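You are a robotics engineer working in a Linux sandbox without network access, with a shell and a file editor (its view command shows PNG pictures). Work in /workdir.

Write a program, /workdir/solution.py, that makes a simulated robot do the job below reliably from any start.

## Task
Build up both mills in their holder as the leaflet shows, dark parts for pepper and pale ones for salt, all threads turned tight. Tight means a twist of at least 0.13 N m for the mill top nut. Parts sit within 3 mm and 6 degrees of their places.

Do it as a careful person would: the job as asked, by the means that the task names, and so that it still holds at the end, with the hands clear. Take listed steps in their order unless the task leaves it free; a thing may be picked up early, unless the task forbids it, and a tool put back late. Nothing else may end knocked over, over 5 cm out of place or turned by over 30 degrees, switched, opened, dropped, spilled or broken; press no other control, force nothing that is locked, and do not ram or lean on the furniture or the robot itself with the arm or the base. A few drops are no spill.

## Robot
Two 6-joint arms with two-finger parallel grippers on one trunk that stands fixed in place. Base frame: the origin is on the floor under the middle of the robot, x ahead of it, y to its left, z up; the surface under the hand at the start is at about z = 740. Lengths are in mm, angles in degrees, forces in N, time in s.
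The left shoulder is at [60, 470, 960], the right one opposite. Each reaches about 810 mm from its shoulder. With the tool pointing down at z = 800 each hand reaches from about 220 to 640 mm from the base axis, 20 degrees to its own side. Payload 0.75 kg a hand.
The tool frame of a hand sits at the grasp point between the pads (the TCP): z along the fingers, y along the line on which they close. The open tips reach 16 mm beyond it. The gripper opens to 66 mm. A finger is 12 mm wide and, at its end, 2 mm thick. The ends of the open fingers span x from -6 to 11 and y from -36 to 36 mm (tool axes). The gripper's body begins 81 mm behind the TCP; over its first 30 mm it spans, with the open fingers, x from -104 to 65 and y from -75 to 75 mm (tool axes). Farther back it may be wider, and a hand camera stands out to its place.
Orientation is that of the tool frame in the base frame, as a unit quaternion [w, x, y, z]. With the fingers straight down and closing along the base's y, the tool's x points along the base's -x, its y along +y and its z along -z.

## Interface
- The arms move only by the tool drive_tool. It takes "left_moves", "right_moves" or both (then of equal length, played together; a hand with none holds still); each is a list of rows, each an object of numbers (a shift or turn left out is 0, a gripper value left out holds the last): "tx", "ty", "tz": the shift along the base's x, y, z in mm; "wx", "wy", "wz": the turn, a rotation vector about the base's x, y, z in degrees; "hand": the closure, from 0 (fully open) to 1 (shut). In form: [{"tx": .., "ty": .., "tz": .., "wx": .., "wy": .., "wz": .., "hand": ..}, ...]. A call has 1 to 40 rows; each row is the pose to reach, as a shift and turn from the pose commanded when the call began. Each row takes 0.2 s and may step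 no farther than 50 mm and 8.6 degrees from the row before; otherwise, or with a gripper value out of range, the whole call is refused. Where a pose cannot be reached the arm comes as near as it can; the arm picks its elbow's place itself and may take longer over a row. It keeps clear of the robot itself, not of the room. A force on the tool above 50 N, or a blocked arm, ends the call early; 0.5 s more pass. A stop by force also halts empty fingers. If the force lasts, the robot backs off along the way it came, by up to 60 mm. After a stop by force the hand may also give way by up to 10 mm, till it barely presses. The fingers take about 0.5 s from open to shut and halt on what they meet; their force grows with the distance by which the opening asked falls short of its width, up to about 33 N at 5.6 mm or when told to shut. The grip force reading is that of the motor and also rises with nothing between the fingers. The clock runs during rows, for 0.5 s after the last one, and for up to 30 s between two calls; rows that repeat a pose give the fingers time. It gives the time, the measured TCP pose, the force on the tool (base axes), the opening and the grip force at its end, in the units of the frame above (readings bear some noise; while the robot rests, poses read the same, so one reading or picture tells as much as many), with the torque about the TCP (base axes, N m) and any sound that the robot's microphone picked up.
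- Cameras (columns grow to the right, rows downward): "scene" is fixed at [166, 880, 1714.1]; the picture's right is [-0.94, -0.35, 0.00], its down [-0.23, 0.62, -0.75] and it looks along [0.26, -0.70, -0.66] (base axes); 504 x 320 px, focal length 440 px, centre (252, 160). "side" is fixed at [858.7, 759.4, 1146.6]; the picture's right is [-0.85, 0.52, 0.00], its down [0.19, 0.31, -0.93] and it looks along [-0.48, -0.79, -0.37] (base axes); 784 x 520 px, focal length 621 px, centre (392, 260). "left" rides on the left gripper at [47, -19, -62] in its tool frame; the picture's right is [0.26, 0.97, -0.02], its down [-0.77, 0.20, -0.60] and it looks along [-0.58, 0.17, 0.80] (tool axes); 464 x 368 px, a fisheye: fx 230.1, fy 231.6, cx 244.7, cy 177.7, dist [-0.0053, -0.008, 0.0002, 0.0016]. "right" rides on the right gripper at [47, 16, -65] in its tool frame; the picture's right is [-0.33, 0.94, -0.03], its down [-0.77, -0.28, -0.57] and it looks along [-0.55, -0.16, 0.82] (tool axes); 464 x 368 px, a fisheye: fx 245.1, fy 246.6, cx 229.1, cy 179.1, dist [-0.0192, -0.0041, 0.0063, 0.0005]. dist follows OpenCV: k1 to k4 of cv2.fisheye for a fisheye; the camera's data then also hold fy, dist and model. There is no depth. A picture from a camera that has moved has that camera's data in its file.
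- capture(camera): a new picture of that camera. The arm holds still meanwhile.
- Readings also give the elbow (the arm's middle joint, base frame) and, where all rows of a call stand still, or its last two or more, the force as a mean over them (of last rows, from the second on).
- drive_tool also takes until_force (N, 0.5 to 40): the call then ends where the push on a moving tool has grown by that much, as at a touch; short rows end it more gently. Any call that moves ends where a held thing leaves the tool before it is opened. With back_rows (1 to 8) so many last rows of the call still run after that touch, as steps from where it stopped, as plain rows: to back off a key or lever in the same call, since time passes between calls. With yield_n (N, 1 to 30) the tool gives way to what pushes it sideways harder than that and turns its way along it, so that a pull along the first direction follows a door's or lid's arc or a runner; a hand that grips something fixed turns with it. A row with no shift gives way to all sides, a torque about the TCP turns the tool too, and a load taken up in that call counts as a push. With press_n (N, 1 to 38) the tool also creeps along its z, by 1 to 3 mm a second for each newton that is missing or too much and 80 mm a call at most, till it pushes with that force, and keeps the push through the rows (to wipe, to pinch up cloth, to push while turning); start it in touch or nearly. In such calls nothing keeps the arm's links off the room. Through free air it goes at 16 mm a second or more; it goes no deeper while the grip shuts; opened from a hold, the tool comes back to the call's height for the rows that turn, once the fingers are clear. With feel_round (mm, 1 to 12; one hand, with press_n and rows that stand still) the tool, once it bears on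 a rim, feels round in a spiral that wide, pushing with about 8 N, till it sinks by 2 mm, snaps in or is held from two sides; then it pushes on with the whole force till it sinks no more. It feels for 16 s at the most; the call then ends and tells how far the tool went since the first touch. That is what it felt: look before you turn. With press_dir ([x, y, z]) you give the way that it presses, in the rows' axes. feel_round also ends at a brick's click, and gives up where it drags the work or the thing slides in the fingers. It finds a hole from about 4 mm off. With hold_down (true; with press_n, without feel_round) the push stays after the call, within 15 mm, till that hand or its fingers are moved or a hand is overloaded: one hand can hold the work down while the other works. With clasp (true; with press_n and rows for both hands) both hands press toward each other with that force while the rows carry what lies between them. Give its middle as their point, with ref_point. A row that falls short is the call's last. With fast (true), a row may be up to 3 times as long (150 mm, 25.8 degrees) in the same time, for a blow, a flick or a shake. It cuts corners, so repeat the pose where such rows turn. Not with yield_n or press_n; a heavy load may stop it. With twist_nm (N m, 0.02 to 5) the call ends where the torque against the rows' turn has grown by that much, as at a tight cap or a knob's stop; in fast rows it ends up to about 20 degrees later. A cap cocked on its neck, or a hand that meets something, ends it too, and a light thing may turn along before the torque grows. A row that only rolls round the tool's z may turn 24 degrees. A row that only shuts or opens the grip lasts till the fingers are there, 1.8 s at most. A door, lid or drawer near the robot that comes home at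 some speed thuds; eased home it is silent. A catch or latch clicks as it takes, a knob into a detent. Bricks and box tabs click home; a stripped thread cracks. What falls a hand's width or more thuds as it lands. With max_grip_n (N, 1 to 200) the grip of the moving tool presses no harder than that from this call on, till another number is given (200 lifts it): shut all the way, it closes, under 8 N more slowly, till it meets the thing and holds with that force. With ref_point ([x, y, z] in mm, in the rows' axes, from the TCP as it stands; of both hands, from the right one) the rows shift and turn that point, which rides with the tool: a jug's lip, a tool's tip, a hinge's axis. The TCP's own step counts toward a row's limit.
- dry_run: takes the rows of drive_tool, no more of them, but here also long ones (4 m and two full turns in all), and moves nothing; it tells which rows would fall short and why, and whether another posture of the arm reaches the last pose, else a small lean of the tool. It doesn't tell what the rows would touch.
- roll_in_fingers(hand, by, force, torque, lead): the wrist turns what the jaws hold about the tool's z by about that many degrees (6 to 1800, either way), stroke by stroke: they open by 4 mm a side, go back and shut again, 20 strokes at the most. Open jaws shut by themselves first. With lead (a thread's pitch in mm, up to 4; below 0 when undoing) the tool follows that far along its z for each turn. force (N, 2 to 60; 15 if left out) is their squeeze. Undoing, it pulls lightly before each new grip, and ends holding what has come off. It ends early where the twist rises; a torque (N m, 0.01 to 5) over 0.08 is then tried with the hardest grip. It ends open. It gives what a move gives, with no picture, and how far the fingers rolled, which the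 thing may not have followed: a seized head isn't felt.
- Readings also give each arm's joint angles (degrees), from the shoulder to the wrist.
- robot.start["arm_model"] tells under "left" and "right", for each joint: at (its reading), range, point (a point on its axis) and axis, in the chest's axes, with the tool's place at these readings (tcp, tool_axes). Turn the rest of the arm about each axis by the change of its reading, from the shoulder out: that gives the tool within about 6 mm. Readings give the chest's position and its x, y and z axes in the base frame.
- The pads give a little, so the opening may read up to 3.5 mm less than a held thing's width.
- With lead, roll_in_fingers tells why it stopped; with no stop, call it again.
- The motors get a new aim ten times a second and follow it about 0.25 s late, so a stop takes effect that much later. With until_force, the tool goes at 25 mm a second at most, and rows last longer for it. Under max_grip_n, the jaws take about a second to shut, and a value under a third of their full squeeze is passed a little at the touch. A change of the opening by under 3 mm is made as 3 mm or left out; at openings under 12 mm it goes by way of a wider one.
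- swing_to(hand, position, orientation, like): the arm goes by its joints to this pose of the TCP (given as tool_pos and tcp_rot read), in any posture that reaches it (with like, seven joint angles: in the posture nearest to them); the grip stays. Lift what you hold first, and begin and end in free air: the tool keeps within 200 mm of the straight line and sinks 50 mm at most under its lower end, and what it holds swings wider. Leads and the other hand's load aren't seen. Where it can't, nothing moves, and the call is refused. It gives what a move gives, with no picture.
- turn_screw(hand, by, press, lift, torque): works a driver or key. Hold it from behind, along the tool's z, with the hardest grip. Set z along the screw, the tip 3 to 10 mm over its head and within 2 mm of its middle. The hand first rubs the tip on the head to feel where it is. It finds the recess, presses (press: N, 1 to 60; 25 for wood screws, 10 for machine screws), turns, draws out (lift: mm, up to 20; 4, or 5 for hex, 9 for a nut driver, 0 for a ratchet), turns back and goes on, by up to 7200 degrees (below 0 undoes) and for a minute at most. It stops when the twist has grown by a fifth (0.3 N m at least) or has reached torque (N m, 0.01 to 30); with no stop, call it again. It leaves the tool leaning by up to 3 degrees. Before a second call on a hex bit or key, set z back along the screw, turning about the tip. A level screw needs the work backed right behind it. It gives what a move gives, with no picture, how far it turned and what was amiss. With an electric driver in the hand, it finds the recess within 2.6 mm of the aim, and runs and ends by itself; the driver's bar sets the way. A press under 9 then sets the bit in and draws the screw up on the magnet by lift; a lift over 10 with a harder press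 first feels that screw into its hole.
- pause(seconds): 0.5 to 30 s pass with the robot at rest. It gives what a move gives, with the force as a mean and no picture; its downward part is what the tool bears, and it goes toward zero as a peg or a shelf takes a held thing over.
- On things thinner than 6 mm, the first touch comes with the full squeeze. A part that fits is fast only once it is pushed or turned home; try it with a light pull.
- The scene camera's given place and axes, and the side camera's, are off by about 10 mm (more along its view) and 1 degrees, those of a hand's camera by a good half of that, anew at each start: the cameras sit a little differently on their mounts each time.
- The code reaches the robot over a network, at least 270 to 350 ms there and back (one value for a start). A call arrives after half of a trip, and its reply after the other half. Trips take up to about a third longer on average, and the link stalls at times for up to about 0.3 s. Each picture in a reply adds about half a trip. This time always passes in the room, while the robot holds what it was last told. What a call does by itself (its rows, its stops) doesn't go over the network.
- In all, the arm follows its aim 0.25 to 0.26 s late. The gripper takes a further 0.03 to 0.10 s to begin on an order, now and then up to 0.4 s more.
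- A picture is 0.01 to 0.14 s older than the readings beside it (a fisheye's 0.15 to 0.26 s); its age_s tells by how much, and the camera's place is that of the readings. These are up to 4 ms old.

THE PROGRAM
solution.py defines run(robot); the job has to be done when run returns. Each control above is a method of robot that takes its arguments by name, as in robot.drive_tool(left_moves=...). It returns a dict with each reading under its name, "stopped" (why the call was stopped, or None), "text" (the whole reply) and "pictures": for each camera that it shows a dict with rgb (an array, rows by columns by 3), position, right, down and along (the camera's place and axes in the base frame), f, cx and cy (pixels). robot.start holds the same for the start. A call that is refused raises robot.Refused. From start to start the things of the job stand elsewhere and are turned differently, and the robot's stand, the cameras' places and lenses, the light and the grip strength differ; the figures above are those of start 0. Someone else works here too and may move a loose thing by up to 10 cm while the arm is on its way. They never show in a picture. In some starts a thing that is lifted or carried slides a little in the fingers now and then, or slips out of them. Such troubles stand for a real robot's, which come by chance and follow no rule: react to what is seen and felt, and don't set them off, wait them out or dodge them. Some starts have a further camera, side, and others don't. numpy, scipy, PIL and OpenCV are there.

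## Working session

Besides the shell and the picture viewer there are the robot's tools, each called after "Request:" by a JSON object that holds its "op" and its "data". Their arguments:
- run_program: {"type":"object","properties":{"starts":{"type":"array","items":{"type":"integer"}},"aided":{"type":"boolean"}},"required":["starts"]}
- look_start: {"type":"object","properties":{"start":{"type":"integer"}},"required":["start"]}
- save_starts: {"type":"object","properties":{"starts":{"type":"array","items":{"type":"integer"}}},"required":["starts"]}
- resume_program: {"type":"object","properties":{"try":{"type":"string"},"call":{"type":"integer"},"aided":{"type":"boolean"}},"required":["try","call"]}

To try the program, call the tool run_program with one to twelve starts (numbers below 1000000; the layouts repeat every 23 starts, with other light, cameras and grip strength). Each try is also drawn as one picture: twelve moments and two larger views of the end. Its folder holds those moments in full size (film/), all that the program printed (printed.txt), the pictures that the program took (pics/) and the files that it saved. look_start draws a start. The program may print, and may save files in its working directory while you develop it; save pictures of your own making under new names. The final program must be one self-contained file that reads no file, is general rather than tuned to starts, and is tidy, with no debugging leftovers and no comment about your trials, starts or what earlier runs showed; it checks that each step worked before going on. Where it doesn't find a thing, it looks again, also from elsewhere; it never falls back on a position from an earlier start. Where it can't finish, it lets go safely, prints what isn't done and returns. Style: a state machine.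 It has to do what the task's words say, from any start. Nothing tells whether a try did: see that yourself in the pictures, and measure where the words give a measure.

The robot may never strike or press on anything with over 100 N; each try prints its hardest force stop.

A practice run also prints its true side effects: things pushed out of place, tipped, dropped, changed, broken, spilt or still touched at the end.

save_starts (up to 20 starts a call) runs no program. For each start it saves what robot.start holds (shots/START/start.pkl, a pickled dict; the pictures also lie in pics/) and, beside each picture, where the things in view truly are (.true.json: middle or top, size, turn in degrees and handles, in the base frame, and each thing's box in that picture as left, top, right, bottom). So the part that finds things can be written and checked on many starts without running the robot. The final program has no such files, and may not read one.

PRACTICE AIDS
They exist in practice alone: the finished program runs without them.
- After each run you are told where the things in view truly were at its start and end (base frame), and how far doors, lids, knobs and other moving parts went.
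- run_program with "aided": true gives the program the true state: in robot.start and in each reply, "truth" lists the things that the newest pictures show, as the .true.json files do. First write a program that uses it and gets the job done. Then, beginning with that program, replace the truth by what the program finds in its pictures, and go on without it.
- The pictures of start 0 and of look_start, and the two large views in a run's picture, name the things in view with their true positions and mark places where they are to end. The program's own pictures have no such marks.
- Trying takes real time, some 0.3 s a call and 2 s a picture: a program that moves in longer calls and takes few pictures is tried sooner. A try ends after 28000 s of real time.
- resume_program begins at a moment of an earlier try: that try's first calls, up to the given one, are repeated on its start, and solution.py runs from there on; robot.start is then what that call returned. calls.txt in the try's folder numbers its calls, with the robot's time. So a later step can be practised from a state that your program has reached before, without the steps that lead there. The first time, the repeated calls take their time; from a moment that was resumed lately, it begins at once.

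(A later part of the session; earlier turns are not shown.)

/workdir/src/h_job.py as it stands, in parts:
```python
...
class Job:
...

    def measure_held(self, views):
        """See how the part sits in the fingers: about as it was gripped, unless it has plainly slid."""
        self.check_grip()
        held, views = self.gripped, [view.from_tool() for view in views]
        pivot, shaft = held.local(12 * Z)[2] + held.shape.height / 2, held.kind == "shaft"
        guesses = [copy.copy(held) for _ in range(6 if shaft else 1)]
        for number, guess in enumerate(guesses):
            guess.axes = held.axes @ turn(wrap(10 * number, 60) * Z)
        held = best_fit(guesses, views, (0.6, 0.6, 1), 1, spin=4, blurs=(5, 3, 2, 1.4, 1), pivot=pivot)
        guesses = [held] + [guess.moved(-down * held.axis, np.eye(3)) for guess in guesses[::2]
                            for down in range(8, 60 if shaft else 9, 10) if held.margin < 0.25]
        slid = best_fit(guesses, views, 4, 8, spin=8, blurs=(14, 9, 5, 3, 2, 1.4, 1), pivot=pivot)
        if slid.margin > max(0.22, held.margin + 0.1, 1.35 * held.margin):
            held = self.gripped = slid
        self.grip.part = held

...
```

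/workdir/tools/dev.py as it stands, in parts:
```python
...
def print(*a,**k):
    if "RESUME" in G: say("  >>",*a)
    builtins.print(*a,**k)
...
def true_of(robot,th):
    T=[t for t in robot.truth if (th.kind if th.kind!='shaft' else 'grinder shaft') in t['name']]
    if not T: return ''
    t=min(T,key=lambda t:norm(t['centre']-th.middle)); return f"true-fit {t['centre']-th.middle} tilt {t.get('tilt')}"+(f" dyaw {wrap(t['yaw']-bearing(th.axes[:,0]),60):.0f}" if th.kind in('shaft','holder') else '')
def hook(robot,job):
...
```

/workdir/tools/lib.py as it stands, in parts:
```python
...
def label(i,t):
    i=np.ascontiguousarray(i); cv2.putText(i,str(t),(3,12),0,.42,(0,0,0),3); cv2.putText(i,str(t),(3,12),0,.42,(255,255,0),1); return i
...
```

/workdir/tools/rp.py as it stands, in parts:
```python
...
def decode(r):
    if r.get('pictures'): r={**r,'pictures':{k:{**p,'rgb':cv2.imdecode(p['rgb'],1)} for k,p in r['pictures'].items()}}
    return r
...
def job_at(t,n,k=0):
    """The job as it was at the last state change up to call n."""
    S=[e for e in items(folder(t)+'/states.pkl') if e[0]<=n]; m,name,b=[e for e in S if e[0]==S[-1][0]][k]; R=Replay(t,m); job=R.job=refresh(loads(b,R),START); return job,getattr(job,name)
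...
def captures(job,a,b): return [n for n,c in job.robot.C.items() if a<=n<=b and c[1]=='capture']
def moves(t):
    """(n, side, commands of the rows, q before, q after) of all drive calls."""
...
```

```bash
cd /workdir && tools/lg 032_start7 420 560 'adv|feel' | cut -c1-150; tools/py <<'EOF'
ims=[]
for t,a,b in (('032_start7',490,502),('032_start10',505,517),('032_start13',508,519)):
    job,_=job_at(t,a)
    ns=captures(job,a,b); print(ns)
    for n in ns[-2:]:
        im=decode(job.robot.C[n][3])['pictures'][job.robot.C[n][2]['camera']]['rgb']; ims.append(label(im.copy(),f'{t} {n}'))
cv2.imwrite('/workdir/view/a.png',np.vstack([np.hstack(ims[0::2]),np.hstack(ims[1::2])])[...,::-1])
EOF
```

```text
424 check 5
428 mill cup [373.1 -30.9 760.7] mv [1. 0.9 0.2] tilt 0.0 m 0.35 
428 check spring [373.5 -31.7 787.3] mv [0.4 -0.7 0.1] tilt 0.6 m 0.18 tf [2.5 1.7 -0.3] tilt 0
 coils 0.67
428 choose 6
428 pick 6 left pepper body pepper [426.1 360.8 789.9] pitch 10 h 86 
433 pick body [425.7 360.2 790.5] mv [-0.4 -0.6 0.6] tilt 0.4 m 0.51 tf [1.3 2.8 -1.5] tilt 0
439 lift 6
441 held body [3.5 0.3 11.1] mv [0.2 0.3 -0.3] tilt 1.0 m 0.51 tf [1.3 2.6 -1.7] tilt 1
441 aim 6 gap 46.2
446 held body [3.5 0.3 11.1] mv [0.2 0.3 -0.3] tilt 0.5 m 0.47 tf [3.1 1. -1.1] tilt 0
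446 mill cup [270. -12.8 760.4] mv [0.5 0.9 -0.2] tilt 0.0 m 0.28 
446 rod shaft [269.9 -12.8 828.4] mv [-0.4 0.7 -0.] tilt 0.2 m 0.21 tf [3.1 0.8 -0.4] tilt 0 dyaw 1
446 thread 6
457 lower 6
466 held body [3.5 0.3 11.2] mv [0.1 0.3 -0.3] tilt 0.7 m 0.37 tf [3.1 1.5 -1.6] tilt 1
466 mill cup [270.2 -12.9 760.4] mv [0.2 -0.1 -0.] tilt 0.0 m 0.39 
477 check 6
481 mill body [270.5 -12.4 810.3] mv [0.2 0.5 0.4] tilt 0.0 m 0.37 tf [2.5 1.4 -0.3] tilt 0
481 check body [270.4 -12.2 810.3] mv [-0.1 0.2 -0.] tilt 0.3 m 0.40 tf [2.6 1.2 -0.3] tilt 0
481 choose 7
481 pick 7 right salt body salt [392.5 -157.1 763.5] pitch 90 h 86 
488 pick body [392.6 -159.2 765.4] mv [0.1 -2.1 1.9] tilt 91.4 m 0.46 tf [3.4 4.2 -2.4] tilt 90
494 lift 7
496 held body [3.2 0.7 12.4] mv [1. 0.7 0.7] tilt 88.8 m 0.46 tf [2.8 4.4 -1.8] tilt 88
496 aim 7 gap 45.4
501 held body [2.8 0.5 12.7] mv [0.6 0.5 1.] tilt 0.8 m 0.42 tf [2.4 4.9 1.6] tilt 1
501 mill cup [373.1 -30.9 760.7] mv [0. 0. 0.] tilt 0.0 m 0.00 
501 rod shaft [372.7 -30.6 828.7] mv [0. 0. 0.] tilt 0.3 m 0.00 tf [2.3 1.6 -0.7] tilt 0 dyaw 1
 >> aim: the shaft isn't where it was
501 recover 7
501 lift 7
503 held body [2.7 0.5 12.8] mv [0.5 0.5 1.1] tilt 1.1 m 0.42 tf [2.8 4.5 1.4] tilt 0
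503 put_aside 7 gap 45.1
505 held body [2.7 0.4 12.9] mv [0.4 0.4 1.2] tilt 1.0 m 0.46 tf [2.2 5.4 2.1] tilt 1
512 choose 7
512 pick 7 right salt body salt [338.5 -158.1 787.5] pitch 10 h 86 
517 pick body [335.9 -154.7 789.7] mv [-2.6 3.4 2.2] tilt 0.4 m 0.37 tf [5.1 1.7 -0.7] tilt 0
523 lift 7
525 held body [5.4 0.6 12.3] mv [0.3 0.6 0.] tilt 0.4 m 0.45 tf [4.4 2.3 -0.6] tilt 1
525 aim 7 gap 46.2
529 held body [5.2 0.5 12.5] mv [0.1 0.5 0.2] tilt 0.1 m 0.39 tf [4.1 2.2 0.2] tilt 0
529 mill cup [372.2 -31.3 760.5] mv [-0.9 -0.4 -0.3] tilt 0.0 m 0.26 
529 rod shaft [371.8 -31.1 828.6] mv [0.1 -0.1 0.1] tilt 0.2 m 0.35 tf [3.2 2.1 -0.6] tilt 0 dyaw 1
529 thread 7
540 lower 7
549 held body [5.2 0.5 12.4] mv [0.2 0.5 0.1] tilt 0.1 m 0.40 tf [4.2 2.6 -0.5] tilt 1
549 mill cup [372.3 -31.2 760.5] mv [0. 0.1 0.1] tilt 0.0 m 0.45 
[496, 499, 501]
[510, 514, 516]
[513, 516, 518]
```

View /workdir/view/a.png

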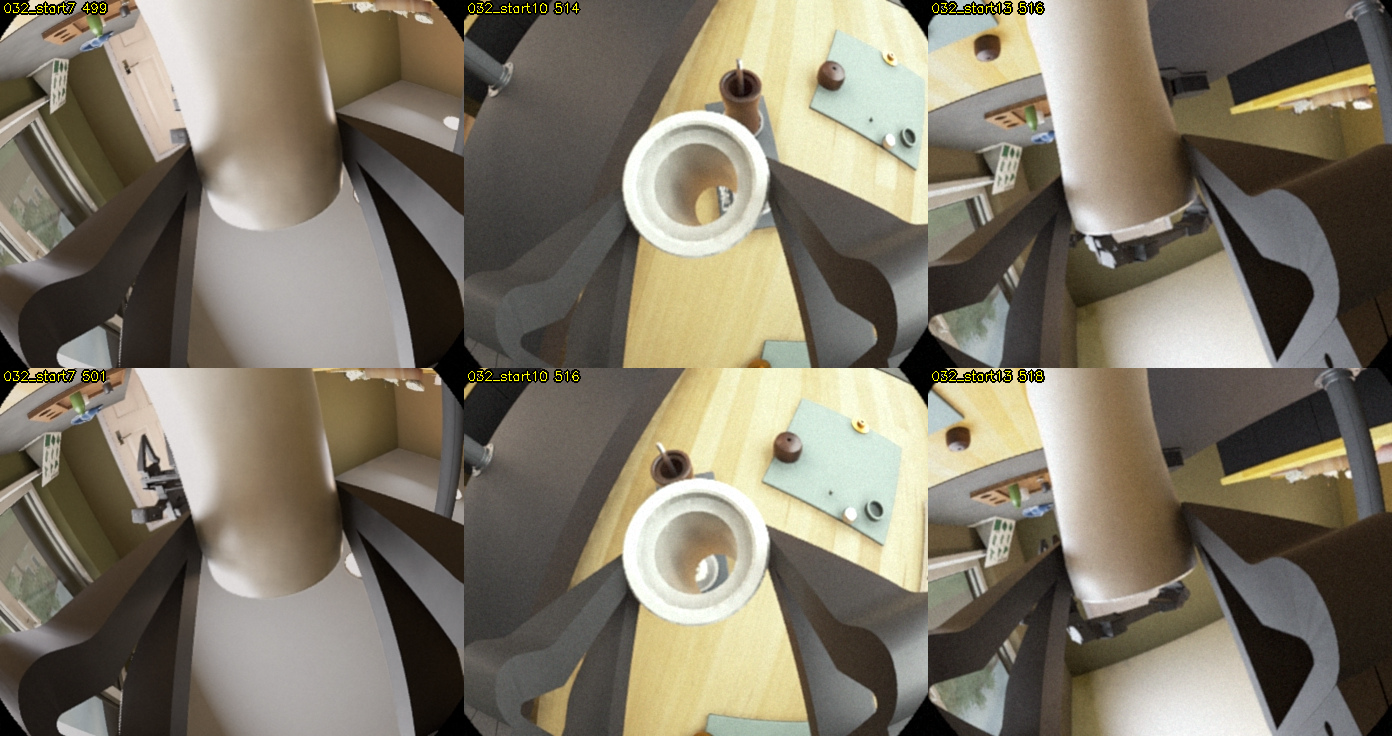

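```bash
cd /workdir && cat src/b_view.py; sed -n 60,130p src/a_geometry.py
```

```text
# ---------------------------------------------------------------- pictures

# Corners of a finger in the tool frame: x, inner and outer y (from the pad), z.
FINGER = np.array([(-1, 0, 5, 15.5), (7, 0, 5, 15.5), (24, 8, 18, -42), (-21, 5, 24, -50),
                   (29, 8, 26, -48), (31, 6, 19, -58), (23, 3, 21, -80), (-14, 5, 20, -80)])


class View:
    """A fisheye picture, with its camera's pose."""

    def __init__(self, picture, chain, mount, gap):
        self.rgb = np.asarray(picture["rgb"], np.uint8)
        self.focal = np.array([picture["f"], picture["fy"]])
        self.middle = np.array([picture["cx"], picture["cy"]]) - 0.5
        self.lens = np.r_[np.asarray(picture["dist"])[::-1], 1]
        self.chain, self.mount, self.gap = chain, mount, gap
        axes = camera_axes(picture) @ mount[1].T
        self.q = chain.inverse(picture["position"] - axes @ mount[0], axes)
        self.place()
        self.clear = self.clear_pixels()
        self.wood = np.zeros(3)
        self.wood = self.wood_colour()
        dx, dy = (cv2.Scharr(self.tones(), -1, i, 1 - i, scale=1 / 32) for i in (1, 0))
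        self.tensor = np.stack([(dx * dx).mean(2), (dx * dy).mean(2), (dy * dy).mean(2)], -1)

    def tones(self):
        return cv2.GaussianBlur(np.sqrt(self.rgb + np.float32(20)) * 20, (0, 0), 0.6)

    def place(self):
        """Take up the arm's present calibration."""
        self.tool, self.tool_axes = self.chain.pose(self.q)
        self.eye = self.tool + self.tool_axes @ (self.mount[0] + self.chain.errors[12:])
        self.axes = self.tool_axes @ turn(self.chain.errors[9:12]) @ self.mount[1]

    def from_tool(self):
        """The same view, placed in the tool frame."""
        view = copy.copy(self)
        view.eye, view.axes = (self.eye - self.tool) @ self.tool_axes, self.tool_axes.T @ self.axes
        return view

    def past(self, held):
        """The same view, without the pixels of a part (in the tool frame) that the hand holds."""
        view = copy.copy(self)
        outline = cv2.convexHull(self.from_tool().project(held.world(held.shape.skin * 1.1)).astype(np.int32))
        view.clear = cv2.fillPoly(self.clear.copy(), [outline], 0)
        return view

    def project(self, points):
        local = (points - self.eye) @ self.axes
        off = np.hypot(local[..., 0], local[..., 1]) + 1e-9
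        theta = np.minimum(np.arctan2(off, local[..., 2]), 1.6)
        return self.middle + self.focal * local[..., :2] * (theta * np.polyval(self.lens, theta ** 2) / off)[..., None]

    def clear_pixels(self):
        """Mask of the pixels that the lens covers and the fingers don't."""
        mask = np.zeros(self.rgb.shape[:2], np.uint8)
        cv2.circle(mask, tuple(self.middle.round().astype(int)), int(self.focal[0] * 1.01), 1, -1)
        for side, piece in itertools.product((-1, 1), (FINGER[:4], FINGER[2:])):
            corners = np.array([(x, side * (self.gap / 2 + y), z) for x, *faces, z in piece for y in faces])
            local = (self.tool + corners @ self.tool_axes.T - self.eye) @ self.axes
            toward = turn_onto(Z, unit(unit(local).mean(0)))
            flat = local @ toward
            hull = cv2.convexHull((flat[:, :2] / np.maximum(flat[:, 2:], 0.1)).astype(np.float32), returnPoints=False)
            ring = local[hull[:, 0]]
            outline = np.linspace(ring, np.roll(ring, -1, 0), 8, axis=1).reshape(-1, 3)
            cv2.fillPoly(mask, [self.project(self.eye + outline @ self.axes.T).round().astype(np.int32)], 0)
        return cv2.erode(mask, np.ones((7, 7)), borderValue=0)

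    def colours(self, uv):
        """Lightness, warmth and greenness at these pixels, each against the table's wood."""
        r, g, b = np.moveaxis(np.log(sample(cv2.blur(self.rgb, (2, 2)), uv + 0.5) + np.float32(12)), -1, 0)
        return np.stack([(r + g + b) / 3, r - b, g - (r + b) / 2], -1) - self.wood

    def wood_colour(self):
        points = floor_grid(TABLE, 10)[2:52, 6:-8]
        points = points[self.sees(points)]
        if len(points) < 20:
            return np.array([5.2, 0.4, 0])
        seen = self.colours(self.project(points))
        seen = seen[seen[:, 0] >= np.percentile(seen[:, 0], 80) - 0.4]
        return np.median(seen[seen[:, 1] >= np.percentile(seen[:, 1], 90) - 0.15], 0)

    def sees(self, points):
        return sample(self.clear, self.project(points)) > 0

    def edge_strength(self, uv, normal):
        """Contrast across the normal, less the contrast along the edge."""
        xx, xy, yy = np.moveaxis(sample(self.tensor, uv), -1, 0)
        nx, ny = normal[..., 0], normal[..., 1]
        across = np.maximum(xx * nx * nx + 2 * xy * nx * ny + yy * ny * ny, 0)
        return np.sqrt(across), np.sqrt(np.maximum(xx + yy - across, 0))


def camera_axes(picture):
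    u, _, v = np.linalg.svd(np.array([picture["right"], picture["down"], picture["along"]], float).T)
    return u @ v


def read_pose(reply, side):
    w, x, y, z = reply[side + "_tcp_rot"]
    return np.array(reply[side + "_tool_pos"], float), Rotation.from_quat([x, y, z, w]).as_matrix()


def read_mount(reply, picture, side):
    point, axes = read_pose(reply, side)
    return (picture["position"] - point) @ axes, axes.T @ camera_axes(picture)
    """Tool axes: fingers down, then pitched toward the azimuth, then rolled."""
    return turn(azimuth * Z) @ turn((180 - pitch) * Y) @ turn(roll * Z)


def sample(image, uv):
    """Bilinear lookup of an array of pixel positions, however it is shaped."""
    flat = np.ascontiguousarray(uv, np.float32).reshape(-1, 2)
    rows = np.pad(flat, ((0, 256 - len(flat) % 256), (0, 0))).reshape(-1, 256, 2)
    out = cv2.remap(image, rows, None, cv2.INTER_LINEAR)
    return out.reshape((-1,) + image.shape[2:])[:len(flat)].reshape(uv.shape[:-1] + image.shape[2:])


# -------------------------------------------------------------- kinematics

class Chain:
    """One arm's six joints, with the errors of their readings and of the camera's mount."""
    UPPER, FORE, HAND, BEND = 305.85, 300.0, 200.0, 11.225
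    LOW = np.array([-170, -100, 20, -168, 14, -168])
    HIGH = np.array([170, 66, 172, 168, 120, 168])

    def __init__(self, side):
        self.side = side
        self.sign = 1 if side == "right" else -1
        self.shoulder = np.array([60, -470 * self.sign, 960.0])
        self.errors = np.zeros(15)

    def forward(self, q):
        """The tool's pose as the robot reads it."""
        base = turn(self.sign * q[0] * Z)
        fore = base @ turn((q[1] + q[2]) * Y)
        axes = fore @ turn(self.sign * q[3] * Z) @ turn(q[4] * Y) @ turn(self.sign * q[5] * Z)
        upper = base @ turn((q[1] + self.BEND) * Y)
        return self.shoulder + self.UPPER * upper[:, 2] + self.FORE * fore[:, 2] + self.HAND * axes[:, 2], axes

    def inverse(self, point, axes):
        """Joint angles for a pose as the robot reads it; out of reach, the elbow is straight."""
        wrist = point - self.HAND * axes[:, 2] - self.shoulder
        elbow = np.arccos(min(1, (wrist @ wrist - self.UPPER ** 2 - self.FORE ** 2) / (2 * self.UPPER * self.FORE)))
        lean = (np.arctan2(norm(wrist[:2]), wrist[2])
                - np.arctan2(self.FORE * np.sin(elbow), self.UPPER + self.FORE * np.cos(elbow)))
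        q1, q2 = np.degrees(lean) - self.BEND, np.degrees(elbow) + self.BEND
        m = (turn(bearing(wrist) * Z) @ turn((q1 + q2) * Y)).T @ axes
        return np.array([self.sign * bearing(wrist), q1, q2, self.sign * bearing(m[:, 2]),
                         angle(m[2], Z), self.sign * bearing(m[2] * [-1, 1, 1])])

    def pose(self, q):
        """Where the tool truly is at these readings."""
        point, axes = self.forward(q + self.errors[:6])
        return point + self.errors[6:9], axes

    def solve(self, point, axes):
        """The readings at which the tool truly has this pose."""
        return self.inverse(point - self.errors[6:9], axes) - self.errors[:6]

    def slack(self, q):
        """Degrees left to the nearest joint limit or singular posture."""
        return min((q - self.LOW).min(), (self.HIGH - q).min())

    def within_reach(self, point, axes, reach=598):
        """Joint angles for a pose, drawn in toward the shoulder if the arm is too short for it."""
        wrist = point - self.HAND * axes[:, 2] - self.shoulder
        spare = np.sqrt(max(reach ** 2 - wrist[2] ** 2, 1e4)) - norm(wrist[:2])
        return self.solve(point + min(spare, 0) * heading(bearing(wrist)), axes)

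    def between(self, start, end, step, degrees):
        """Joint angles from start (left out) to end, with the tool's steps kept this small."""
        poses = [self.forward(q) for q in np.linspace(start, end, 7)]
        need = max(max(norm(a[0] - b[0]) / step, norm(turn_vector(a[1] @ b[1].T)) / degrees)
                   for a, b in zip(poses, poses[1:]))
        count = int(max(6 * need, abs(end - start).max() / 12)) + 1
        return list(np.linspace(start, end, count + 1)[1:])
```

```bash
cd /workdir && tools/lg 032_start10 495 560 'adv|feel' | cut -c1-170; echo; tools/lg 032_start13 497 560 'adv|feel' | cut -c1-150 | head -40
```

```text
496 choose 7
 loose headp(415,194):1.29 guide(535,314):1.21 bodys(464,-450)L91:1.04 guide(464,-262):1.02 heads(534,-387):0.84 nut(560,-318):1.04 nut(533,120):0.97 holder 0.15
496 pick 7 right salt body salt [464.3 -449.6 761.7] pitch -48 h 86 
502 pick body [464.9 -446.9 763.1] mv [0.7 2.6 1.3] tilt 90.9 m 0.33 tf [-3.9 -3.1 0.9] tilt 90
508 lift 7
510 held body [2.4 -0.1 11.9] mv [-0.5 -0.1 0.2] tilt 91.2 m 0.24 tf [-3.9 -3.4 0.5] tilt 90
510 aim 7 gap 45.3
516 held body [2.6 -0. 11.7] mv [-0.2 -0. -0.] tilt 0.4 m 0.36 tf [1.2 -2.2 2.7] tilt 1
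516 mill cup [355.5 -33.2 760.8] mv [0. 0. 0.] tilt 0.0 m 0.00 
516 rod shaft [354.7 -33.3 828.5] mv [-0. 0. 0.] tilt 0.7 m 0.00 tf [-0.7 -2.7 -0.5] tilt 0 dyaw 0
 >> aim: the shaft isn't where it was
516 recover 7
516 lift 7
518 held body [2.6 -0. 11.6] mv [-0.2 -0. -0.1] tilt 0.1 m 0.36 tf [1.1 -2.3 2.5] tilt 1
518 put_aside 7 gap 45.1
 >> put_aside: a pose was out of reach
519 recover 7
519 lift 7
521 held body [2.5 0. 11.8] mv [-0.3 0. 0.1] tilt 1.1 m 0.35 tf [0.3 -2.3 3.1] tilt 2
521 put_aside 7 gap 45.1
524 held body [2.7 0.3 11.1] mv [-0.1 0.3 -0.6] tilt 1.0 m 0.33 tf [-1.3 -1.8 1.5] tilt 1
 >> put_aside: a pose was out of reach
525 recover 7
525 lift 7
 >> lift: a pose was out of reach
526 recover 7
526 lift 7

500 choose 7
 loose headp(411,313):1.28 guide(484,107):1.17 bodys(410,-397)L90:1.16 guide(572,-232):1.07 heads(562,-338):0.79 nut(497,231):1.23 nut(467,-274):0.73 
500 pick 7 right salt body salt [409.6 -396.6 763.5] pitch 66 h 86 
505 pick body [411.9 -398.1 765.7] mv [2.3 -1.4 2.2] tilt 89.9 m 0.41 tf [1.1 6.1 -0.7] tilt 90
511 lift 7
513 held body [2.8 0.7 13.9] mv [1.5 0.7 1.3] tilt 91.2 m 0.45 tf [-0.5 6.1 0.2] tilt 90
513 aim 7 gap 47.9
518 held body [2.8 0.8 13.5] mv [1.5 0.8 0.9] tilt 0.8 m 0.46 tf [0.1 5.7 0.7] tilt 0
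518 mill cup [264.6 -23.7 764.2] mv [0. 0. 0.] tilt 0.0 m 0.00 
518 rod shaft [264.6 -24.5 835.] mv [0. -0. 0.] tilt 1.2 m 0.00 tf [-0.6 1.5 -2.] tilt 0 dyaw 1
 >> aim: the shaft isn't where it was
518 recover 7
518 lift 7
520 held body [2.8 0.8 13.4] mv [1.5 0.8 0.8] tilt 0.8 m 0.45 tf [-0.7 5.9 0.3] tilt 0
520 put_aside 7 gap 47.9
 >> put_aside: no clear way for the hand
520 recover 7
520 lift 7
522 held body [2.8 0.8 13.4] mv [1.5 0.8 0.8] tilt 1.0 m 0.45 tf [0.1 5.3 -0.1] tilt 0
522 put_aside 7 gap 47.9
 >> put_aside: no clear way for the hand
522 recover 7
522 lift 7
524 held body [2.8 0.8 13.4] mv [1.5 0.8 0.8] tilt 0.9 m 0.44 tf [0. 5.2 -0.2] tilt 0
524 put_aside 7 gap 47.9
527 held body [3.4 0.7 14.] mv [2.1 0.7 1.4] tilt 0.4 m 0.47 tf [3.1 7.9 4.6] tilt 0
534 choose 7
534 pick 7 right salt body salt [409.9 -380.2 792.5] pitch 10 h 86 
540 pick body [407.9 -376.7 790.6] mv [-1.9 3.5 -1.9] tilt 0.5 m 0.40 tf [1.1 3.7 1.4] tilt 0
546 lift 7
548 held body [3.4 0.7 11.4] mv [-0.6 0.7 0.3] tilt 0.9 m 0.37 tf [1.2 3.2 1.6] tilt 0
548 aim 7 gap 48.1
553 held body [3.6 0.6 9.8] mv [-0.3 0.6 -1.3] tilt 0.3 m 0.41 tf [0.4 2.6 -1.4] tilt 1
553 mill cup [263.9 -23.8 764.4] mv [-0.7 -0.2 0.2] tilt 0.0 m 0.24 
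553 rod shaft [264. -24.3 835.1] mv [0.1 0.4 -0.1] tilt 0.2 m 0.16 tf [0. 1.3 -2.1] tilt 0 dyaw 1
553 thread 7
```

```bash
cd /workdir && tools/py <<'EOF'
M={m[0]:m for m in moves('032_start10')}
job,_=job_at('032_start10',518)
for n in (519,525,526):
    print(n,job.robot.C[n][3]['text'].split('time_s')[0][:500]); m=M[n]; print(m[2][::max(1,len(m[2])//8)],m[3],m[4])
print(START['arm_model']['right']['joints'] if 'joints' in START['arm_model']['right'] else START['arm_model']['right'])
EOF
```

```text
519 
[[ 34.6  32.9  61.6  46.2  83.   86. ]
 [ 32.3  38.3  57.3  45.5  87.3  81.5]
 [ 29.4  42.5  54.5  43.9  94.3  73. ]
 [ 27.   47.3  50.   41.  102.1  64.5]
 [ 25.   52.2  44.5  36.9 110.3  55.7]
 [ 23.5  56.7  39.   31.2 118.3  45.7]
 [ 22.5  59.9  35.3  23.4 124.6  33.6]
 [ 21.7  59.8  36.7  13.4 127.7  19.1]
 [ 21.2  56.8  41.7   2.3 126.2   4. ]
 [ 20.7  53.3  49.6  -8.  121.8  -9.6]
 [ 20.1  48.9  58.5 -16.7 115.5 -20.6]] [34.6 34.1 62.2 45.8 83.1 86.1] [ 21.9  60.4  40.1  13.1 125.6  18.6]
525 
[[ 16.6  41.4  78.2 -33.3  96.2 -39.2]
 [ 19.   42.2  75.9 -32.   98.2 -38. ]
 [ 21.4  43.   73.5 -30.6 100.3 -36.8]
 [ 23.8  43.8  71.2 -29.3 102.4 -35.6]
 [ 26.2  44.6  68.8 -28.  104.4 -34.4]
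 [ 24.5  43.7  71.  -28.8 102.6 -35.1]
 [ 23.   43.   73.  -29.6 100.9 -35.7]
 [ 21.4  42.3  74.8 -30.5  99.3 -36.5]
 [ 19.8  41.8  76.4 -31.4  97.7 -37.2]
 [ 18.1  41.3  77.8 -32.4  96.2 -38. ]
 [ 16.5  41.   79.  -33.3  94.7 -38.7]
 [ 16.5  41.   79.  -33.3  94.7 -38.7]] [ 19.6  55.7  51.6  -9.5 120.7 -11.3] [ 25.   59.5  42.2  -5.3 125.4  -6. ]
526 
[[ 16.5  41.   79.  -33.3  94.7 -38.7]
 [ 17.9  43.5  72.6 -28.7 100.  -33.3]
 [ 19.3  46.1  66.2 -24.  105.4 -27.9]
 [ 20.7  48.7  59.8 -19.3 110.7 -22.4]
 [ 22.2  51.3  53.5 -14.7 116.  -17. ]
 [ 23.6  53.8  47.1 -10.  121.4 -11.6]
 [ 25.   56.4  40.7  -5.3 126.7  -6.2]
 [ 25.   55.9  40.1  -5.4 127.8  -6.2]
 [ 25.   55.4  39.3  -5.5 129.   -6.3]
 [ 25.   54.9  38.5  -5.5 130.3  -6.4]
 [ 25.   54.9  38.5  -5.5 130.3  -6.4]] [ 25.   59.5  42.2  -5.3 125.4  -6. ] [ 25.1  59.6  41.8  -3.3 125.2  -3.1]
{'at': [59.85, 8.51, 0.0, 76.49, 0.03, 95.94, 59.58], 'range': [[-175.0, 175.0], [-104.0, 70.0], [0.0, 0.0], [2.0, 178.0], [-175.0, 175.0], [-105.0, 126.0], [-175.0, 175.0]], 'point': [[60.0, -470.0, -48.0], [60.0, -470.0, 0.0], [60.0, -470.0, 0.0], [111.9, -380.7, 287.9], [211.9, -208.4, 305.3], [262.0, -122.3, 314.1], [261.1, -123.7, 209.3]], 'axis': [[0.0, 0.0, 1.0], [-0.8647, 0.5023, 0.0], [0.0, 0.0, 0.0], [-0.8647, 0.5023, 0.0], [0.5003, 0.8614, 0.0872], [-0.8647, 0.5022, 0.0004], [-0.0086, -0.0139, -0.9999]], 'slides': [False, False, False, False, False, False, False], 'tcp': [260.3, -125.1, 114.3], 'tool_axes': [[-1.0, -0.0039, 0.0079], [-0.004, 0.9999, -0.0139], [-0.0078, -0.0139, -0.9999]]}
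```

```bash
cd /workdir && tools/lg 032_start9 0 560 'adv|feel|held' | cut -c1-190 | awk 'NR>30' | head -90
```

```text
158 pick 2 left pepper ring pepper [478.2 386.1 755.2] pitch 30 h 9 
165 pick ring [478.8 384.7 755.6] mv [0.6 -1.4 0.4] tilt 1.2 m 0.61 tf [4.2 -3.7 1.4] tilt 0
171 lift 2
173 aim 2 gap 32.2
178 mill cup [376.5 -33.2 770.4] mv [-0.6 0.2 0.3] tilt 0.0 m 0.20 
178 rod shaft [377.2 -33.9 838.2] mv [-0.8 0. -0.] tilt 0.6 m 0.38 tf [1.8 -3.1 0.8] tilt 0 dyaw -0
178 thread 2
189 lower 2
197 mill cup [376.9 -33.8 770.3] mv [-0.1 -0.4 0.2] tilt 0.0 m 0.32 
202 check 2
206 mill cup [376.6 -33.4 770.2] mv [-0.3 0.4 -0.1] tilt 0.0 m 0.31 
206 check ring [376.1 -33. 777.3] mv [-0.5 0.4 -0.2] tilt 0.8 m 0.41 tf [2.9 -3. 0.7] tilt 0
206 choose 3
206 pick 3 right salt ring salt [666.9 -375.6 754.7] pitch 30 h 9 
213 pick ring [665.1 -376.7 756.9] mv [-1.8 -1.1 2.2] tilt 1.2 m 0.45 tf [2.9 -3.3 0.1] tilt 0
219 lift 3
221 aim 3 gap 32.8
226 mill cup [280. 10.2 769.] mv [0.3 0.3 0.] tilt 0.0 m 0.24 
226 rod shaft [279.9 10.8 837.] mv [0.1 0. -0.2] tilt 0.2 m 0.50 tf [4.1 -3.8 2.] tilt 0 dyaw 1
226 thread 3
237 lower 3
244 mill cup [280. 10.2 769.] mv [-0. 0. -0.1] tilt 0.0 m 0.43 
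249 check 3
253 mill cup [279.9 10. 768.7] mv [-0.1 -0.2 -0.2] tilt 0.0 m 0.37 
253 check ring [279.2 9.4 776.1] mv [-0.7 -0.6 0.] tilt 0.7 m 0.26 tf [3.8 -4.4 1.9] tilt 0
253 choose 4
253 pick 4 left pepper spring None [417.9 188.8 769.7] pitch 30 h 17 
260 pick spring [418. 188.6 769.2] mv [0.1 -0.2 -0.5] tilt 1.9 m 0.31 tf [4. -3.6 1.8] tilt 0
 glitter 0.63
266 lift 4
268 aim 4 gap 10.9
273 mill cup [377. -33. 770.2] mv [0.4 0.3 -0.] tilt 0.0 m 0.22 
273 rod shaft [377.5 -33.3 838.1] mv [-0.1 0.6 -0.3] tilt 0.5 m 0.37 tf [1.5 -3.7 0.9] tilt 0 dyaw -0
273 thread 4
284 lower 4
297 check 4
301 mill cup [376.7 -33.4 770.2] mv [0. -0. 0.] tilt 0.0 m 0.33 
301 check spring [377.4 -34. 797.] mv [0.8 -0.6 0.2] tilt 0.7 m 0.22 tf [2.6 -3. 1.] tilt 0
 coils 0.81
301 choose 5
301 pick 5 right salt spring None [623.4 -294.9 763.] pitch 30 h 17 
309 pick spring [624.1 -295.7 762.3] mv [0.7 -0.8 -0.7] tilt 2.7 m 0.08 tf [2.9 -7.3 8.7] tilt 0
 glitter 0.67
315 lift 5
317 aim 5 gap 10.4
322 mill cup [280.1 9.6 768.7] mv [0.2 -0.5 -0.] tilt 0.0 m 0.15 
322 rod shaft [279.9 10.3 836.9] mv [0.2 -0.3 -0.] tilt 0.5 m 0.48 tf [4.1 -4.3 2.1] tilt 0 dyaw 1
322 thread 5
333 lower 5
335 lift 5
337 aim 5 gap 10.4
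341 mill cup [279.8 9.3 768.8] mv [-0.1 -0.7 0.1] tilt 0.0 m 0.10 
341 rod shaft [279.8 10.3 837.] mv [0. -0.3 0.1] tilt 0.7 m 0.48 tf [4.2 -4.3 2.] tilt 0 dyaw 1
341 thread 5
352 lower 5
354 lift 5
356 aim 5 gap 10.4
360 mill cup [279.8 9.6 768.8] mv [-0.1 -0.5 0.] tilt 0.0 m 0.14 
360 rod shaft [279.7 10.2 837.] mv [0. -0.4 0.1] tilt 0.5 m 0.46 tf [4.3 -4.2 2.] tilt 0 dyaw 1
360 thread 5
371 lower 5
373 lift 5
375 put_aside 5 gap 10.4
384 choose 5
384 pick 5 left salt spring None [347.6 136.3 759.1] pitch 30 h 17 
391 pick spring [352.2 138.1 758.] mv [4.7 1.8 -1.1] tilt 0.9 m 0.07 tf [4.8 0.9 -3.] tilt 90
 glitter 0.63
 >> pick: the spring isn't in the fingers
397 recover 5
399 start 5
403 survey 5
465 survey shaft [376.1 -32.2 838.3] mv [-1.6 1.3 0.7] tilt 0.1 m 0.25 tf [2.9 -3.8 0.7] tilt 0 dyaw -0
465 survey shaft [281.6 9.8 837.9] mv [0.4 -0.3 0.4] tilt 1.4 m 0.26 tf [2.4 -3.8 1.1] tilt 0 dyaw 1
465 choose 5
 loose bodyp(368,367):1.65 headp(468,227):1.52 bodys(559,-380):1.25 guide(459,-219):1.07 guide(449,311):1.04 heads(532,-296):1.01 nut(412,-246):1.34 spring(360,140)L90:0.87 nut(425,115):0.93
465 pick 5 left salt spring None [359.7 139.7 753.2] pitch 90 h 17 
470 pick spring [359.8 138.6 753.2] mv [0.1 -1.1 -0.1] tilt 90.6 m 0.26 tf [3.2 -2.6 1.8] tilt 90
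 glitter 0.84
476 lift 5
478 aim 5 gap 10.4
482 mill cup [281.4 9.6 769.4] mv [0. 0. 0.] tilt 0.0 m 0.00 
482 rod shaft [281.9 9.9 837.6] mv [0.7 -0.3 0.] tilt 0.3 m 0.36 tf [2.1 -3.9 1.4] tilt 0 dyaw 1
482 thread 5
493 lower 5
495 lift 5
497 aim 5 gap 10.4
501 mill cup [281.4 9.6 769.4] mv [0. 0. 0.] tilt 0.0 m 0.00 
501 rod shaft [281.6 10. 837.6] mv [0.4 -0.2 -0.] tilt 0.3 m 0.36 tf [2.4 -4. 1.4] tilt 0 dyaw -0
501 thread 5
512 lower 5
```

```bash
cd /workdir && tools/lg 032_start9 301 337 | cut -c1-250; tools/lg 032_start9 476 497 | cut -c1-250; tools/py <<'EOF'
ims=[]
job,_=job_at('032_start9',300)
for n in [*captures(job,301,322),*captures(job,476,483)]:
    im=decode(job.robot.C[n][3])['pictures'][job.robot.C[n][2]['camera']]['rgb']; ims.append(label(cv2.resize(im[60:260,120:370],None,fx=2,fy=2),f'{n}'))
cv2.imwrite('/workdir/view/a.png',np.vstack([np.hstack(ims[:4]),np.hstack(ims[4:8])])[...,::-1])
EOF
```

```text
301 choose 5
301 pick 5 right salt spring None [623.4 -294.9 763.] pitch 30 h 17 
309 pick spring [624.1 -295.7 762.3] mv [0.7 -0.8 -0.7] tilt 2.7 m 0.08 tf [2.9 -7.3 8.7] tilt 0
 glitter 0.67
 adv 314 True (-12.4 8.6 18.2) (-5.7 5.9 11.7) (-2.9 2.6 5.7) (-0.7 0.9 2.6) (-0.2 1.1 0.7)
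315 lift 5
317 held spring [3.8 0. 13.2] mv [0.5 0. 0.5] tilt 1.2 m 0.05 tf [4.1 -7.6 9.4] tilt 1
317 aim 5 gap 10.4
322 held spring [3.1 0.2 12.5] mv [-0.2 0.2 -0.1] tilt 0.1 m 0.05 tf [4.5 -1.4 9.1] tilt 0
322 mill cup [280.1 9.6 768.7] mv [0.2 -0.5 -0.] tilt 0.0 m 0.15 
322 rod shaft [279.9 10.3 836.9] mv [0.2 -0.3 -0.] tilt 0.5 m 0.48 tf [4.1 -4.3 2.1] tilt 0 dyaw 1
322 thread 5
 adv 333 True (-0.1 0.3 12.3) (0.9 0.4 8.7) (0.8 -0.5 6.3) (1.0 -0.3 3.8) (1.0 -1.0 2.2) (-0.3 0.4 -0.0) (-0.6 0.4 -1.8) (-0.9 0.3 -4.0) (-0.9 -0.0 -6.0) (-0.8 0.5 -7.0)
333 lower 5
 adv 335 False (0.6 4.4 123.2) (3.2 6.5 119.3)
335 lift 5
337 held spring [3.7 0.1 13.1] mv [0.4 0.1 0.5] tilt 2.7 m 0.01 tf [3.9 1.7 13.5] tilt 39
337 aim 5 gap 10.4
341 held spring [3.6 -0.1 13.1] mv [0.3 -0.1 0.4] tilt 0.1 m 0.02 tf [4. 2.2 12.7] tilt 42
341 mill cup [279.8 9.3 768.8] mv [-0.1 -0.7 0.1] tilt 0.0 m 0.10 
341 rod shaft [279.8 10.3 837.] mv [0. -0.3 0.1] tilt 0.7 m 0.48 tf [4.2 -4.3 2.] tilt 0 dyaw 1
476 lift 5
478 held spring [3. 0.2 11.8] mv [-0.6 0.2 -0.] tilt 90.8 m 0.16 tf [3.4 -2.4 2.] tilt 90
478 aim 5 gap 10.4
482 held spring [2.7 0.1 11.9] mv [-0.8 0.1 0.1] tilt 0.7 m 0.08 tf [1.7 -3.2 0.1] tilt 180
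482 mill cup [281.4 9.6 769.4] mv [0. 0. 0.] tilt 0.0 m 0.00 
482 rod shaft [281.9 9.9 837.6] mv [0.7 -0.3 0.] tilt 0.3 m 0.36 tf [2.1 -3.9 1.4] tilt 0 dyaw 1
482 thread 5
 adv 493 True (0.1 -1.0 9.1) (-0.1 -0.8 9.9) (0.5 0.1 8.7) (-0.3 0.5 3.1) (0.4 -0.0 2.9) (0.2 0.4 -1.9) (0.2 0.3 -1.9) (0.7 -0.2 -3.3) (0.9 -0.2 -4.6) (0.2 0.3 -8.5)
493 lower 5
 adv 495 False (1.8 0.1 111.9) (4.5 -2.4 102.9)
495 lift 5
497 held spring [3. 0.3 11.8] mv [-0.6 0.3 0.] tilt 9.8 m 0.06 tf [2. -3. 0.1] tilt 171
497 aim 5 gap 10.4
501 held spring [1.7 0.3 11.2] mv [-1.9 0.3 -0.6] tilt 0.4 m 0.09 tf [2. -4.2 -1.5] tilt 179
501 mill cup [281.4 9.6 769.4] mv [0. 0. 0.] tilt 0.0 m 0.00 
501 rod shaft [281.6 10. 837.6] mv [0.4 -0.2 -0.] tilt 0.3 m 0.36 tf [2.4 -4. 1.4] tilt 0 dyaw -0
```

View /workdir/view/a.png

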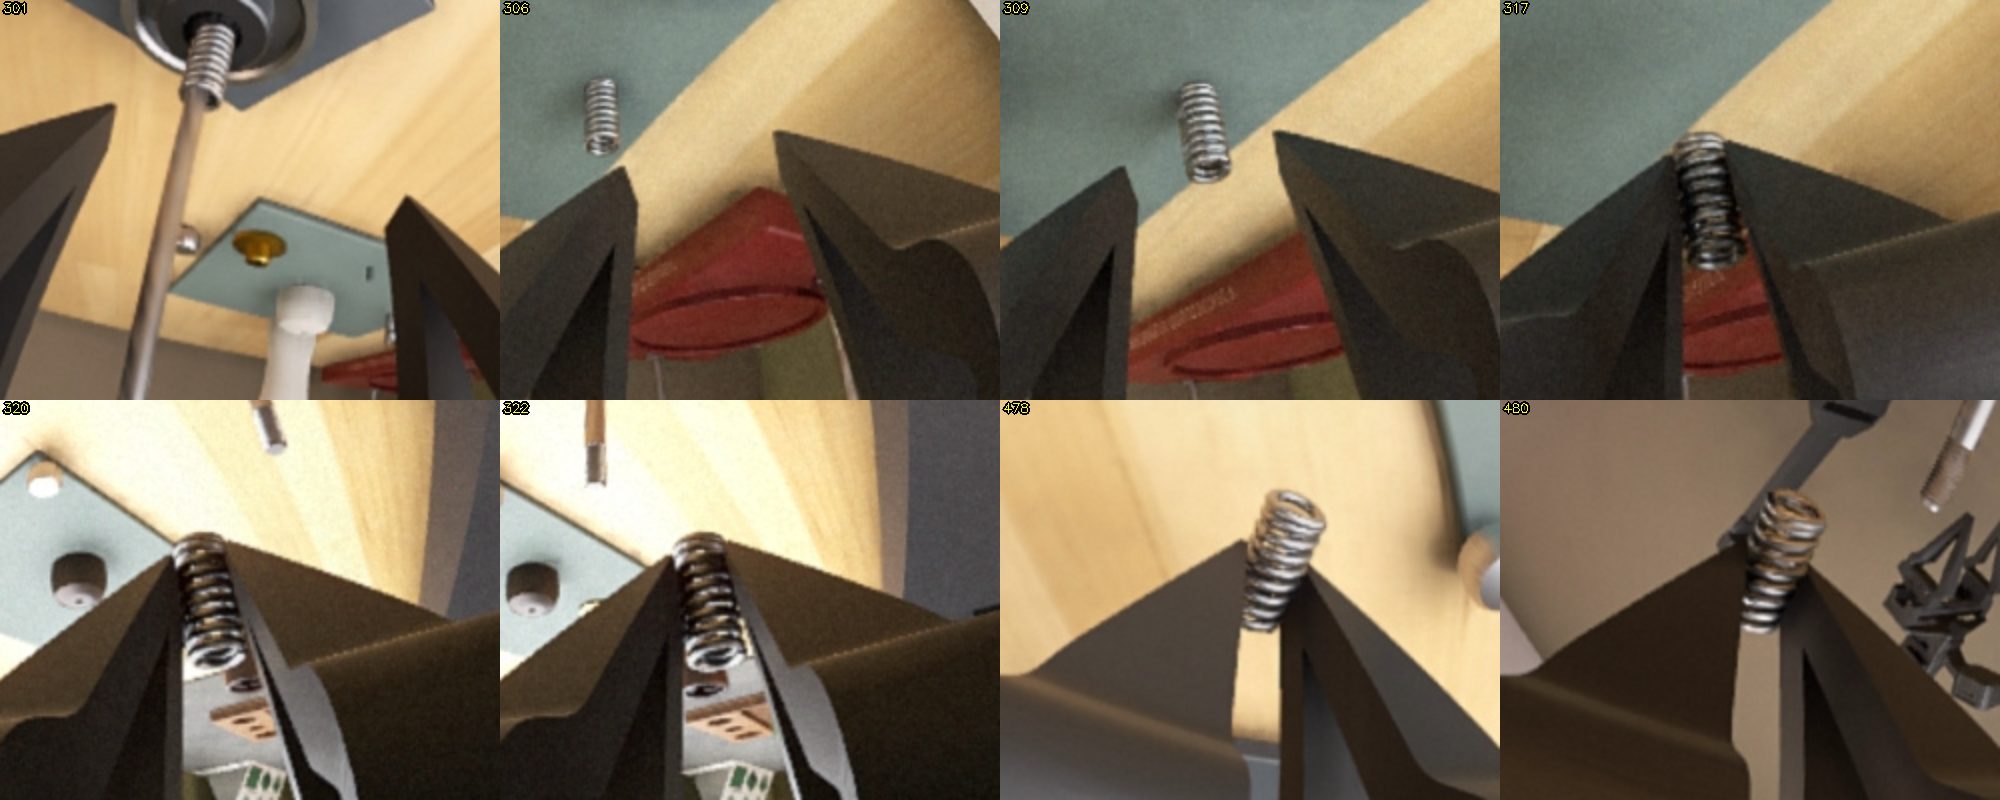

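```bash
cd /workdir && cat src/e_find.py | sed -n 60,209p; grep -h "pick spring\|measure_held spring" runs/03[0-2]*/dev.txt | awk '{k=$2 $3; if(k!=last)print; last=k}' | sed -E 's/ +fit //; s/true-fit/tf/; s/measure_//' | awk '{for(i=1;i<=NF;i++) if($i=="m") printf "%s:%s ", $2,$(i+1)} END{print ""}'
```

```text
        return [(self.points[i, j] + poses[which[i, j]][0] * Z, poses[which[i, j]][1]) for i, j in self.peaks(best, most)]


def nearest_views(views, point, most=8):
    return sorted((view for view in views if view.sees(point) and norm(view.eye - point) < 480),
                  key=lambda view: norm(view.eye - point))[:most]


def find_holder(volume, views, before, parts):
    """The holder with these parts in it, from a pair of its cups or from where it was; it gives the size of all."""
    cups = [middle for middle, _ in volume.search(HolderShape.CUP, 1.01, [(21.5, np.eye(3))], 8)]
    guesses, found = [copy.copy(before)] if before else [], []
    for pepper, salt in itertools.permutations(cups, 2):
        scale, axes = norm(salt - pepper) / 104.6, turn(bearing(salt - pepper) * Z)
        if 0.9 < scale < 1.12 and (not parts or axes[:, 0] @ before.axes[:, 0] > 0):
            guesses.append(Thing("holder", (pepper + salt) / 2 - axes @ [0, 5.5, 21.5], axes, before.scale if before else scale))
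    for holder in guesses:
        near = nearest_views(views, holder.middle, 14)
        others = [part.moved(holder.world(before.local(part.middle)) - part.middle, np.eye(3)) for part in parts]
        if near:
            found.append(fit(holder, near, 3, 0, stretch=0 if before else 0.02, spin=2, others=others))
    return max((holder for holder in found if holder.margin > 0.13), key=lambda holder: holder.margin, default=None)


# The edge margin that a well seen part of each kind has.
TYPICAL = {"shaft": 0.28, "ring": 0.33, "spring": 0.22, "body": 0.24, "guide": 0.3, "head": 0.42, "nut": 0.33}


def glitter(spring, views):
    """How much busier the pictures are along a spring than beside it; its outline alone is faint."""
    scores = []
    for view in views:
        aside = np.outer([-3, 0, 3, -13, -11, 11, 13], unit(np.cross(spring.axis, spring.middle - view.eye)))
        points = np.linspace(spring.at(3), spring.at(25), 12)[:, None] + aside
        uv = view.project(points)
        across, _ = view.edge_strength(uv, unit(uv[:, 2:3] - uv[:, :1])[..., ::-1] * [1, -1])
        busy = across ** 2 / (across ** 2 + 25) * view.sees(points)
        scores.append(busy[:, :3].mean() - busy[:, 3:].mean())
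    return np.mean(scores)


def coils(spring, views):
    """How plainly the stripes of a spring's coils show in close views from the side, up to about 1."""
    heights, scores = np.linspace(-8, 12, 60)[:, None], []
    for view in views:
        front = 5.2 * heading(bearing(spring.local(view.eye)) + np.arange(-50, 51, 20))
        tones = np.diff(sample(view.tones().mean(2), view.project(spring.world(front[:, None] + heights * Z)))) * np.hanning(59)
        scores.append((abs(tones @ np.exp(2j * np.pi * heights[1:] / 3.1)) ** 2).sum() / (tones ** 2 + 0.3).sum() / 20)
    return np.mean(scores)


def cone_margin(shaft, views):
    """How well a shaft's cone shows; any long straight edge would pass for the rod of one that lies."""
    return fit(Thing("cone", shaft.at(10.3), shaft.axes, shaft.scale), views, (1, 1, 3), 0, blurs=(3, 1.5, 0.8)).margin


def judge(thing, views, table):
    """How sure a fitted part is, about 1 at best; it also gets its shade."""
    light, warm, green = thing.colour(views)
    if thing.kind in SHADED:
        thing.shade = "salt" if light > {"ring": -0.06, "head": -0.38}.get(thing.kind, -0.3) else "pepper"
    sure = thing.margin / TYPICAL[thing.kind] * min(1, 0.4 + 0.15 * len(views))
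    if warm + green < -0.15 if thing.kind == "guide" else warm + green > -0.04 and thing.kind not in ("body", "head"):
        sure *= 0.4
    if thing.kind == "spring":
        sure = min(sure, 1) * max(0, glitter(thing, views) - 0.1) / 0.3
    if thing.kind == "shaft":
        longer = thing.moved(45 * thing.axis, np.eye(3))
        longer.buried = 112
        sure -= 2 * max(0, fit(longer, views, 0, 0, blurs=(0.6,)).margin)
    if thing.kind == "shaft" and thing.tilt > 40:
        sure = min(sure, cone_margin(thing, views) / 0.3)
    afloat = max(0, abs(thing.floor - table - 4) - (12 if 40 < thing.tilt < 150 else 6.5))
    return sure - 0.1 * afloat - 0.004 * max(0, thing.middle[0] - 720) - 0.1 * (thing.tilt > 40) - 0.15 * (thing.tilt > 150)


def ways_to_lie(kind):
    """The axes that a part may have when it has fallen over."""
    tilts = {"shaft": [94], "body": [72, 90, 108], "guide": [20, 128], "head": [20, 90, 165], "nut": [40, 85]}
    bearings = np.arange(0, 360, min(30, 500 / SHAPES[kind].height))
    return [turn(tilt * heading(a)) for tilt in tilts.get(kind, [20, 90]) for a in bearings] + [turn(180 * X)]


def guesses_at(volume, kind, scale, fallen):
    """Guesses at parts of one kind, standing or else lying any way."""
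    shape, ways = SHAPES[kind], ways_to_lie(kind) if fallen else [np.eye(3)]
    if kind == "shaft" and not fallen:
        guesses = [(foot + (base + 75.5) * scale * Z, ways[0]) for foot in volume.rods(12) for base in (0, 7.7)]
    else:
        poses = [(scale * shape.depth(axes[:, 2]) + base, axes) for axes in ways for base in (0, 4, 8)]
        guesses = volume.search(shape, scale, poses, 25 if shape.radius < 12 else 12)
    if fallen:
        guesses += [(middle, axes @ turn(180 * X)) for middle, axes in guesses]
    return [Thing(kind, middle, axes, scale) for middle, axes in guesses if kind != "spring" or axes[2, 2] > axes[0, 2] - 0.1]


def weigh(guesses, views, table):
    """Fit these guesses to the nearest views: (how sure, part) for each."""
    for guess in guesses:
        near = nearest_views(views, guess.middle)
        if len(near) > 1:
            tilt = 12 if guess.tilt > 10 or guess.kind in SQUAT else 3
            thing = fit(Thing(guess.kind, guess.middle, guess.axes, guess.scale), near, 4, tilt, blurs=(3, 2, 1.4, 1, 0.6))
            if thing.tilt < min(20, 140 / thing.shape.radius):
                thing = fit(Thing(thing.kind, thing.middle, np.eye(3), thing.scale), near, 2, 0, blurs=(1, 0.6))
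            yield judge(thing, near, table), thing


def overlap(a, b):
    return min(a.distance(b.world(b.shape.skin)).min(), a.distance(b.middle), norm(a.middle - b.middle) - 19) < -4


def find_parts(volume, views, wanted, known, before, decoys):
    """The wanted parts (kind, shade) that are seen beside the known things; one counts less at a decoy (kind, place)."""
    pool, doubtful = list(weigh(before, views, volume.table)), wanted

    def rank(entry):
        sure, thing = entry
        doubts = sum(kind == thing.kind and norm(place - thing.middle) < 15 for kind, place in decoys)
        return 0.3 * doubts - sure * (0.6 if thing.kind == "nut" else 1)  # a nut's outline also fits into larger parts

    for fallen in (False, True):
        for kind in {kind for kind, _ in doubtful}:
            pool += weigh(guesses_at(volume, kind, known[0].scale, fallen), views, volume.table)
        found, missing, doubtful = [], list(wanted), list(wanted)
        for sure, thing in sorted(pool, key=rank):
            name = thing.kind, thing.shade
            if sure > 0.3 and name in missing and not any(overlap(other, thing) for other in known + found):
                thing.sure = sure
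                found.append(thing)
                missing.remove(name)
                if sure > 0.6:
                    doubtful.remove(name)
    return found


def find_cover(views, table):
    """Points of the table that grey boards cover, and points in the space over the red stand, which has posts."""
    points = floor_grid(table + 4, 8)
    red = np.ma.array([view.colours(view.project(points)) @ [0, 0.5, -1] for view in views],
                      mask=[~view.sees(points) | (norm(points - view.eye) > 480) for view in views])
    red = np.ma.median(red, 0).filled(0)
    board, wood = np.percentile(red[:65, 20:-15], [5, 60])
    boards = points[cv2.morphologyEx(np.uint8(red < 0.6 * board + 0.4 * wood), cv2.MORPH_OPEN, np.ones((3, 3))) > 0]
    stand = points[::2, ::2][cv2.erode(np.uint8(red > wood + 0.25), np.ones((5, 5)))[::2, ::2] > 0]
    return boards, np.concatenate([stand + height * Z for height in range(20, 240, 40)])


def best_fit(guesses, views, *spread, **options):
    return max((fit(copy.copy(guess), views, *spread, **options) for guess in guesses), key=lambda thing: thing.margin)
pick:0.18 pick:0.30 held:0.15 held:0.26 pick:0.26 held:0.22 held:0.21 pick:0.31 held:0.22 held:0.27 pick:0.20 held:0.19 held:0.22 pick:0.23 held:0.18 held:0.17 pick:0.23 held:0.09 held:0.11 pick:0.24 held:0.19 held:0.28 pick:0.28 held:0.24 held:0.19 pick:0.26 held:0.13 held:0.14 pick:0.26 held:0.18 held:0.14 pick:0.29 held:0.13 held:0.22 pick:0.27 held:0.07 held:0.16 pick:0.28 held:0.30 held:0.22 pick:0.18 held:0.16 held:0.17 pick:0.25 held:0.16 held:0.15 pick:0.23 held:0.11 held:0.20 pick:0.29 held:0.14 held:0.16 pick:0.28 held:0.15 held:0.24 pick:0.19 held:0.11 held:0.16 pick:0.18 held:0.10 held:0.22 pick:0.17 held:0.18 held:0.15 pick:0.31 held:0.16 held:0.17 pick:0.08 held:0.05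 held:0.05 held:0.01 held:0.02 held:0.03 held:0.04 held:0.01 held:-0.01 pick:0.07 pick:0.26 held:0.16 held:0.08 held:0.06 held:0.09 held:0.12 held:0.07 held:0.08 held:0.06 
```

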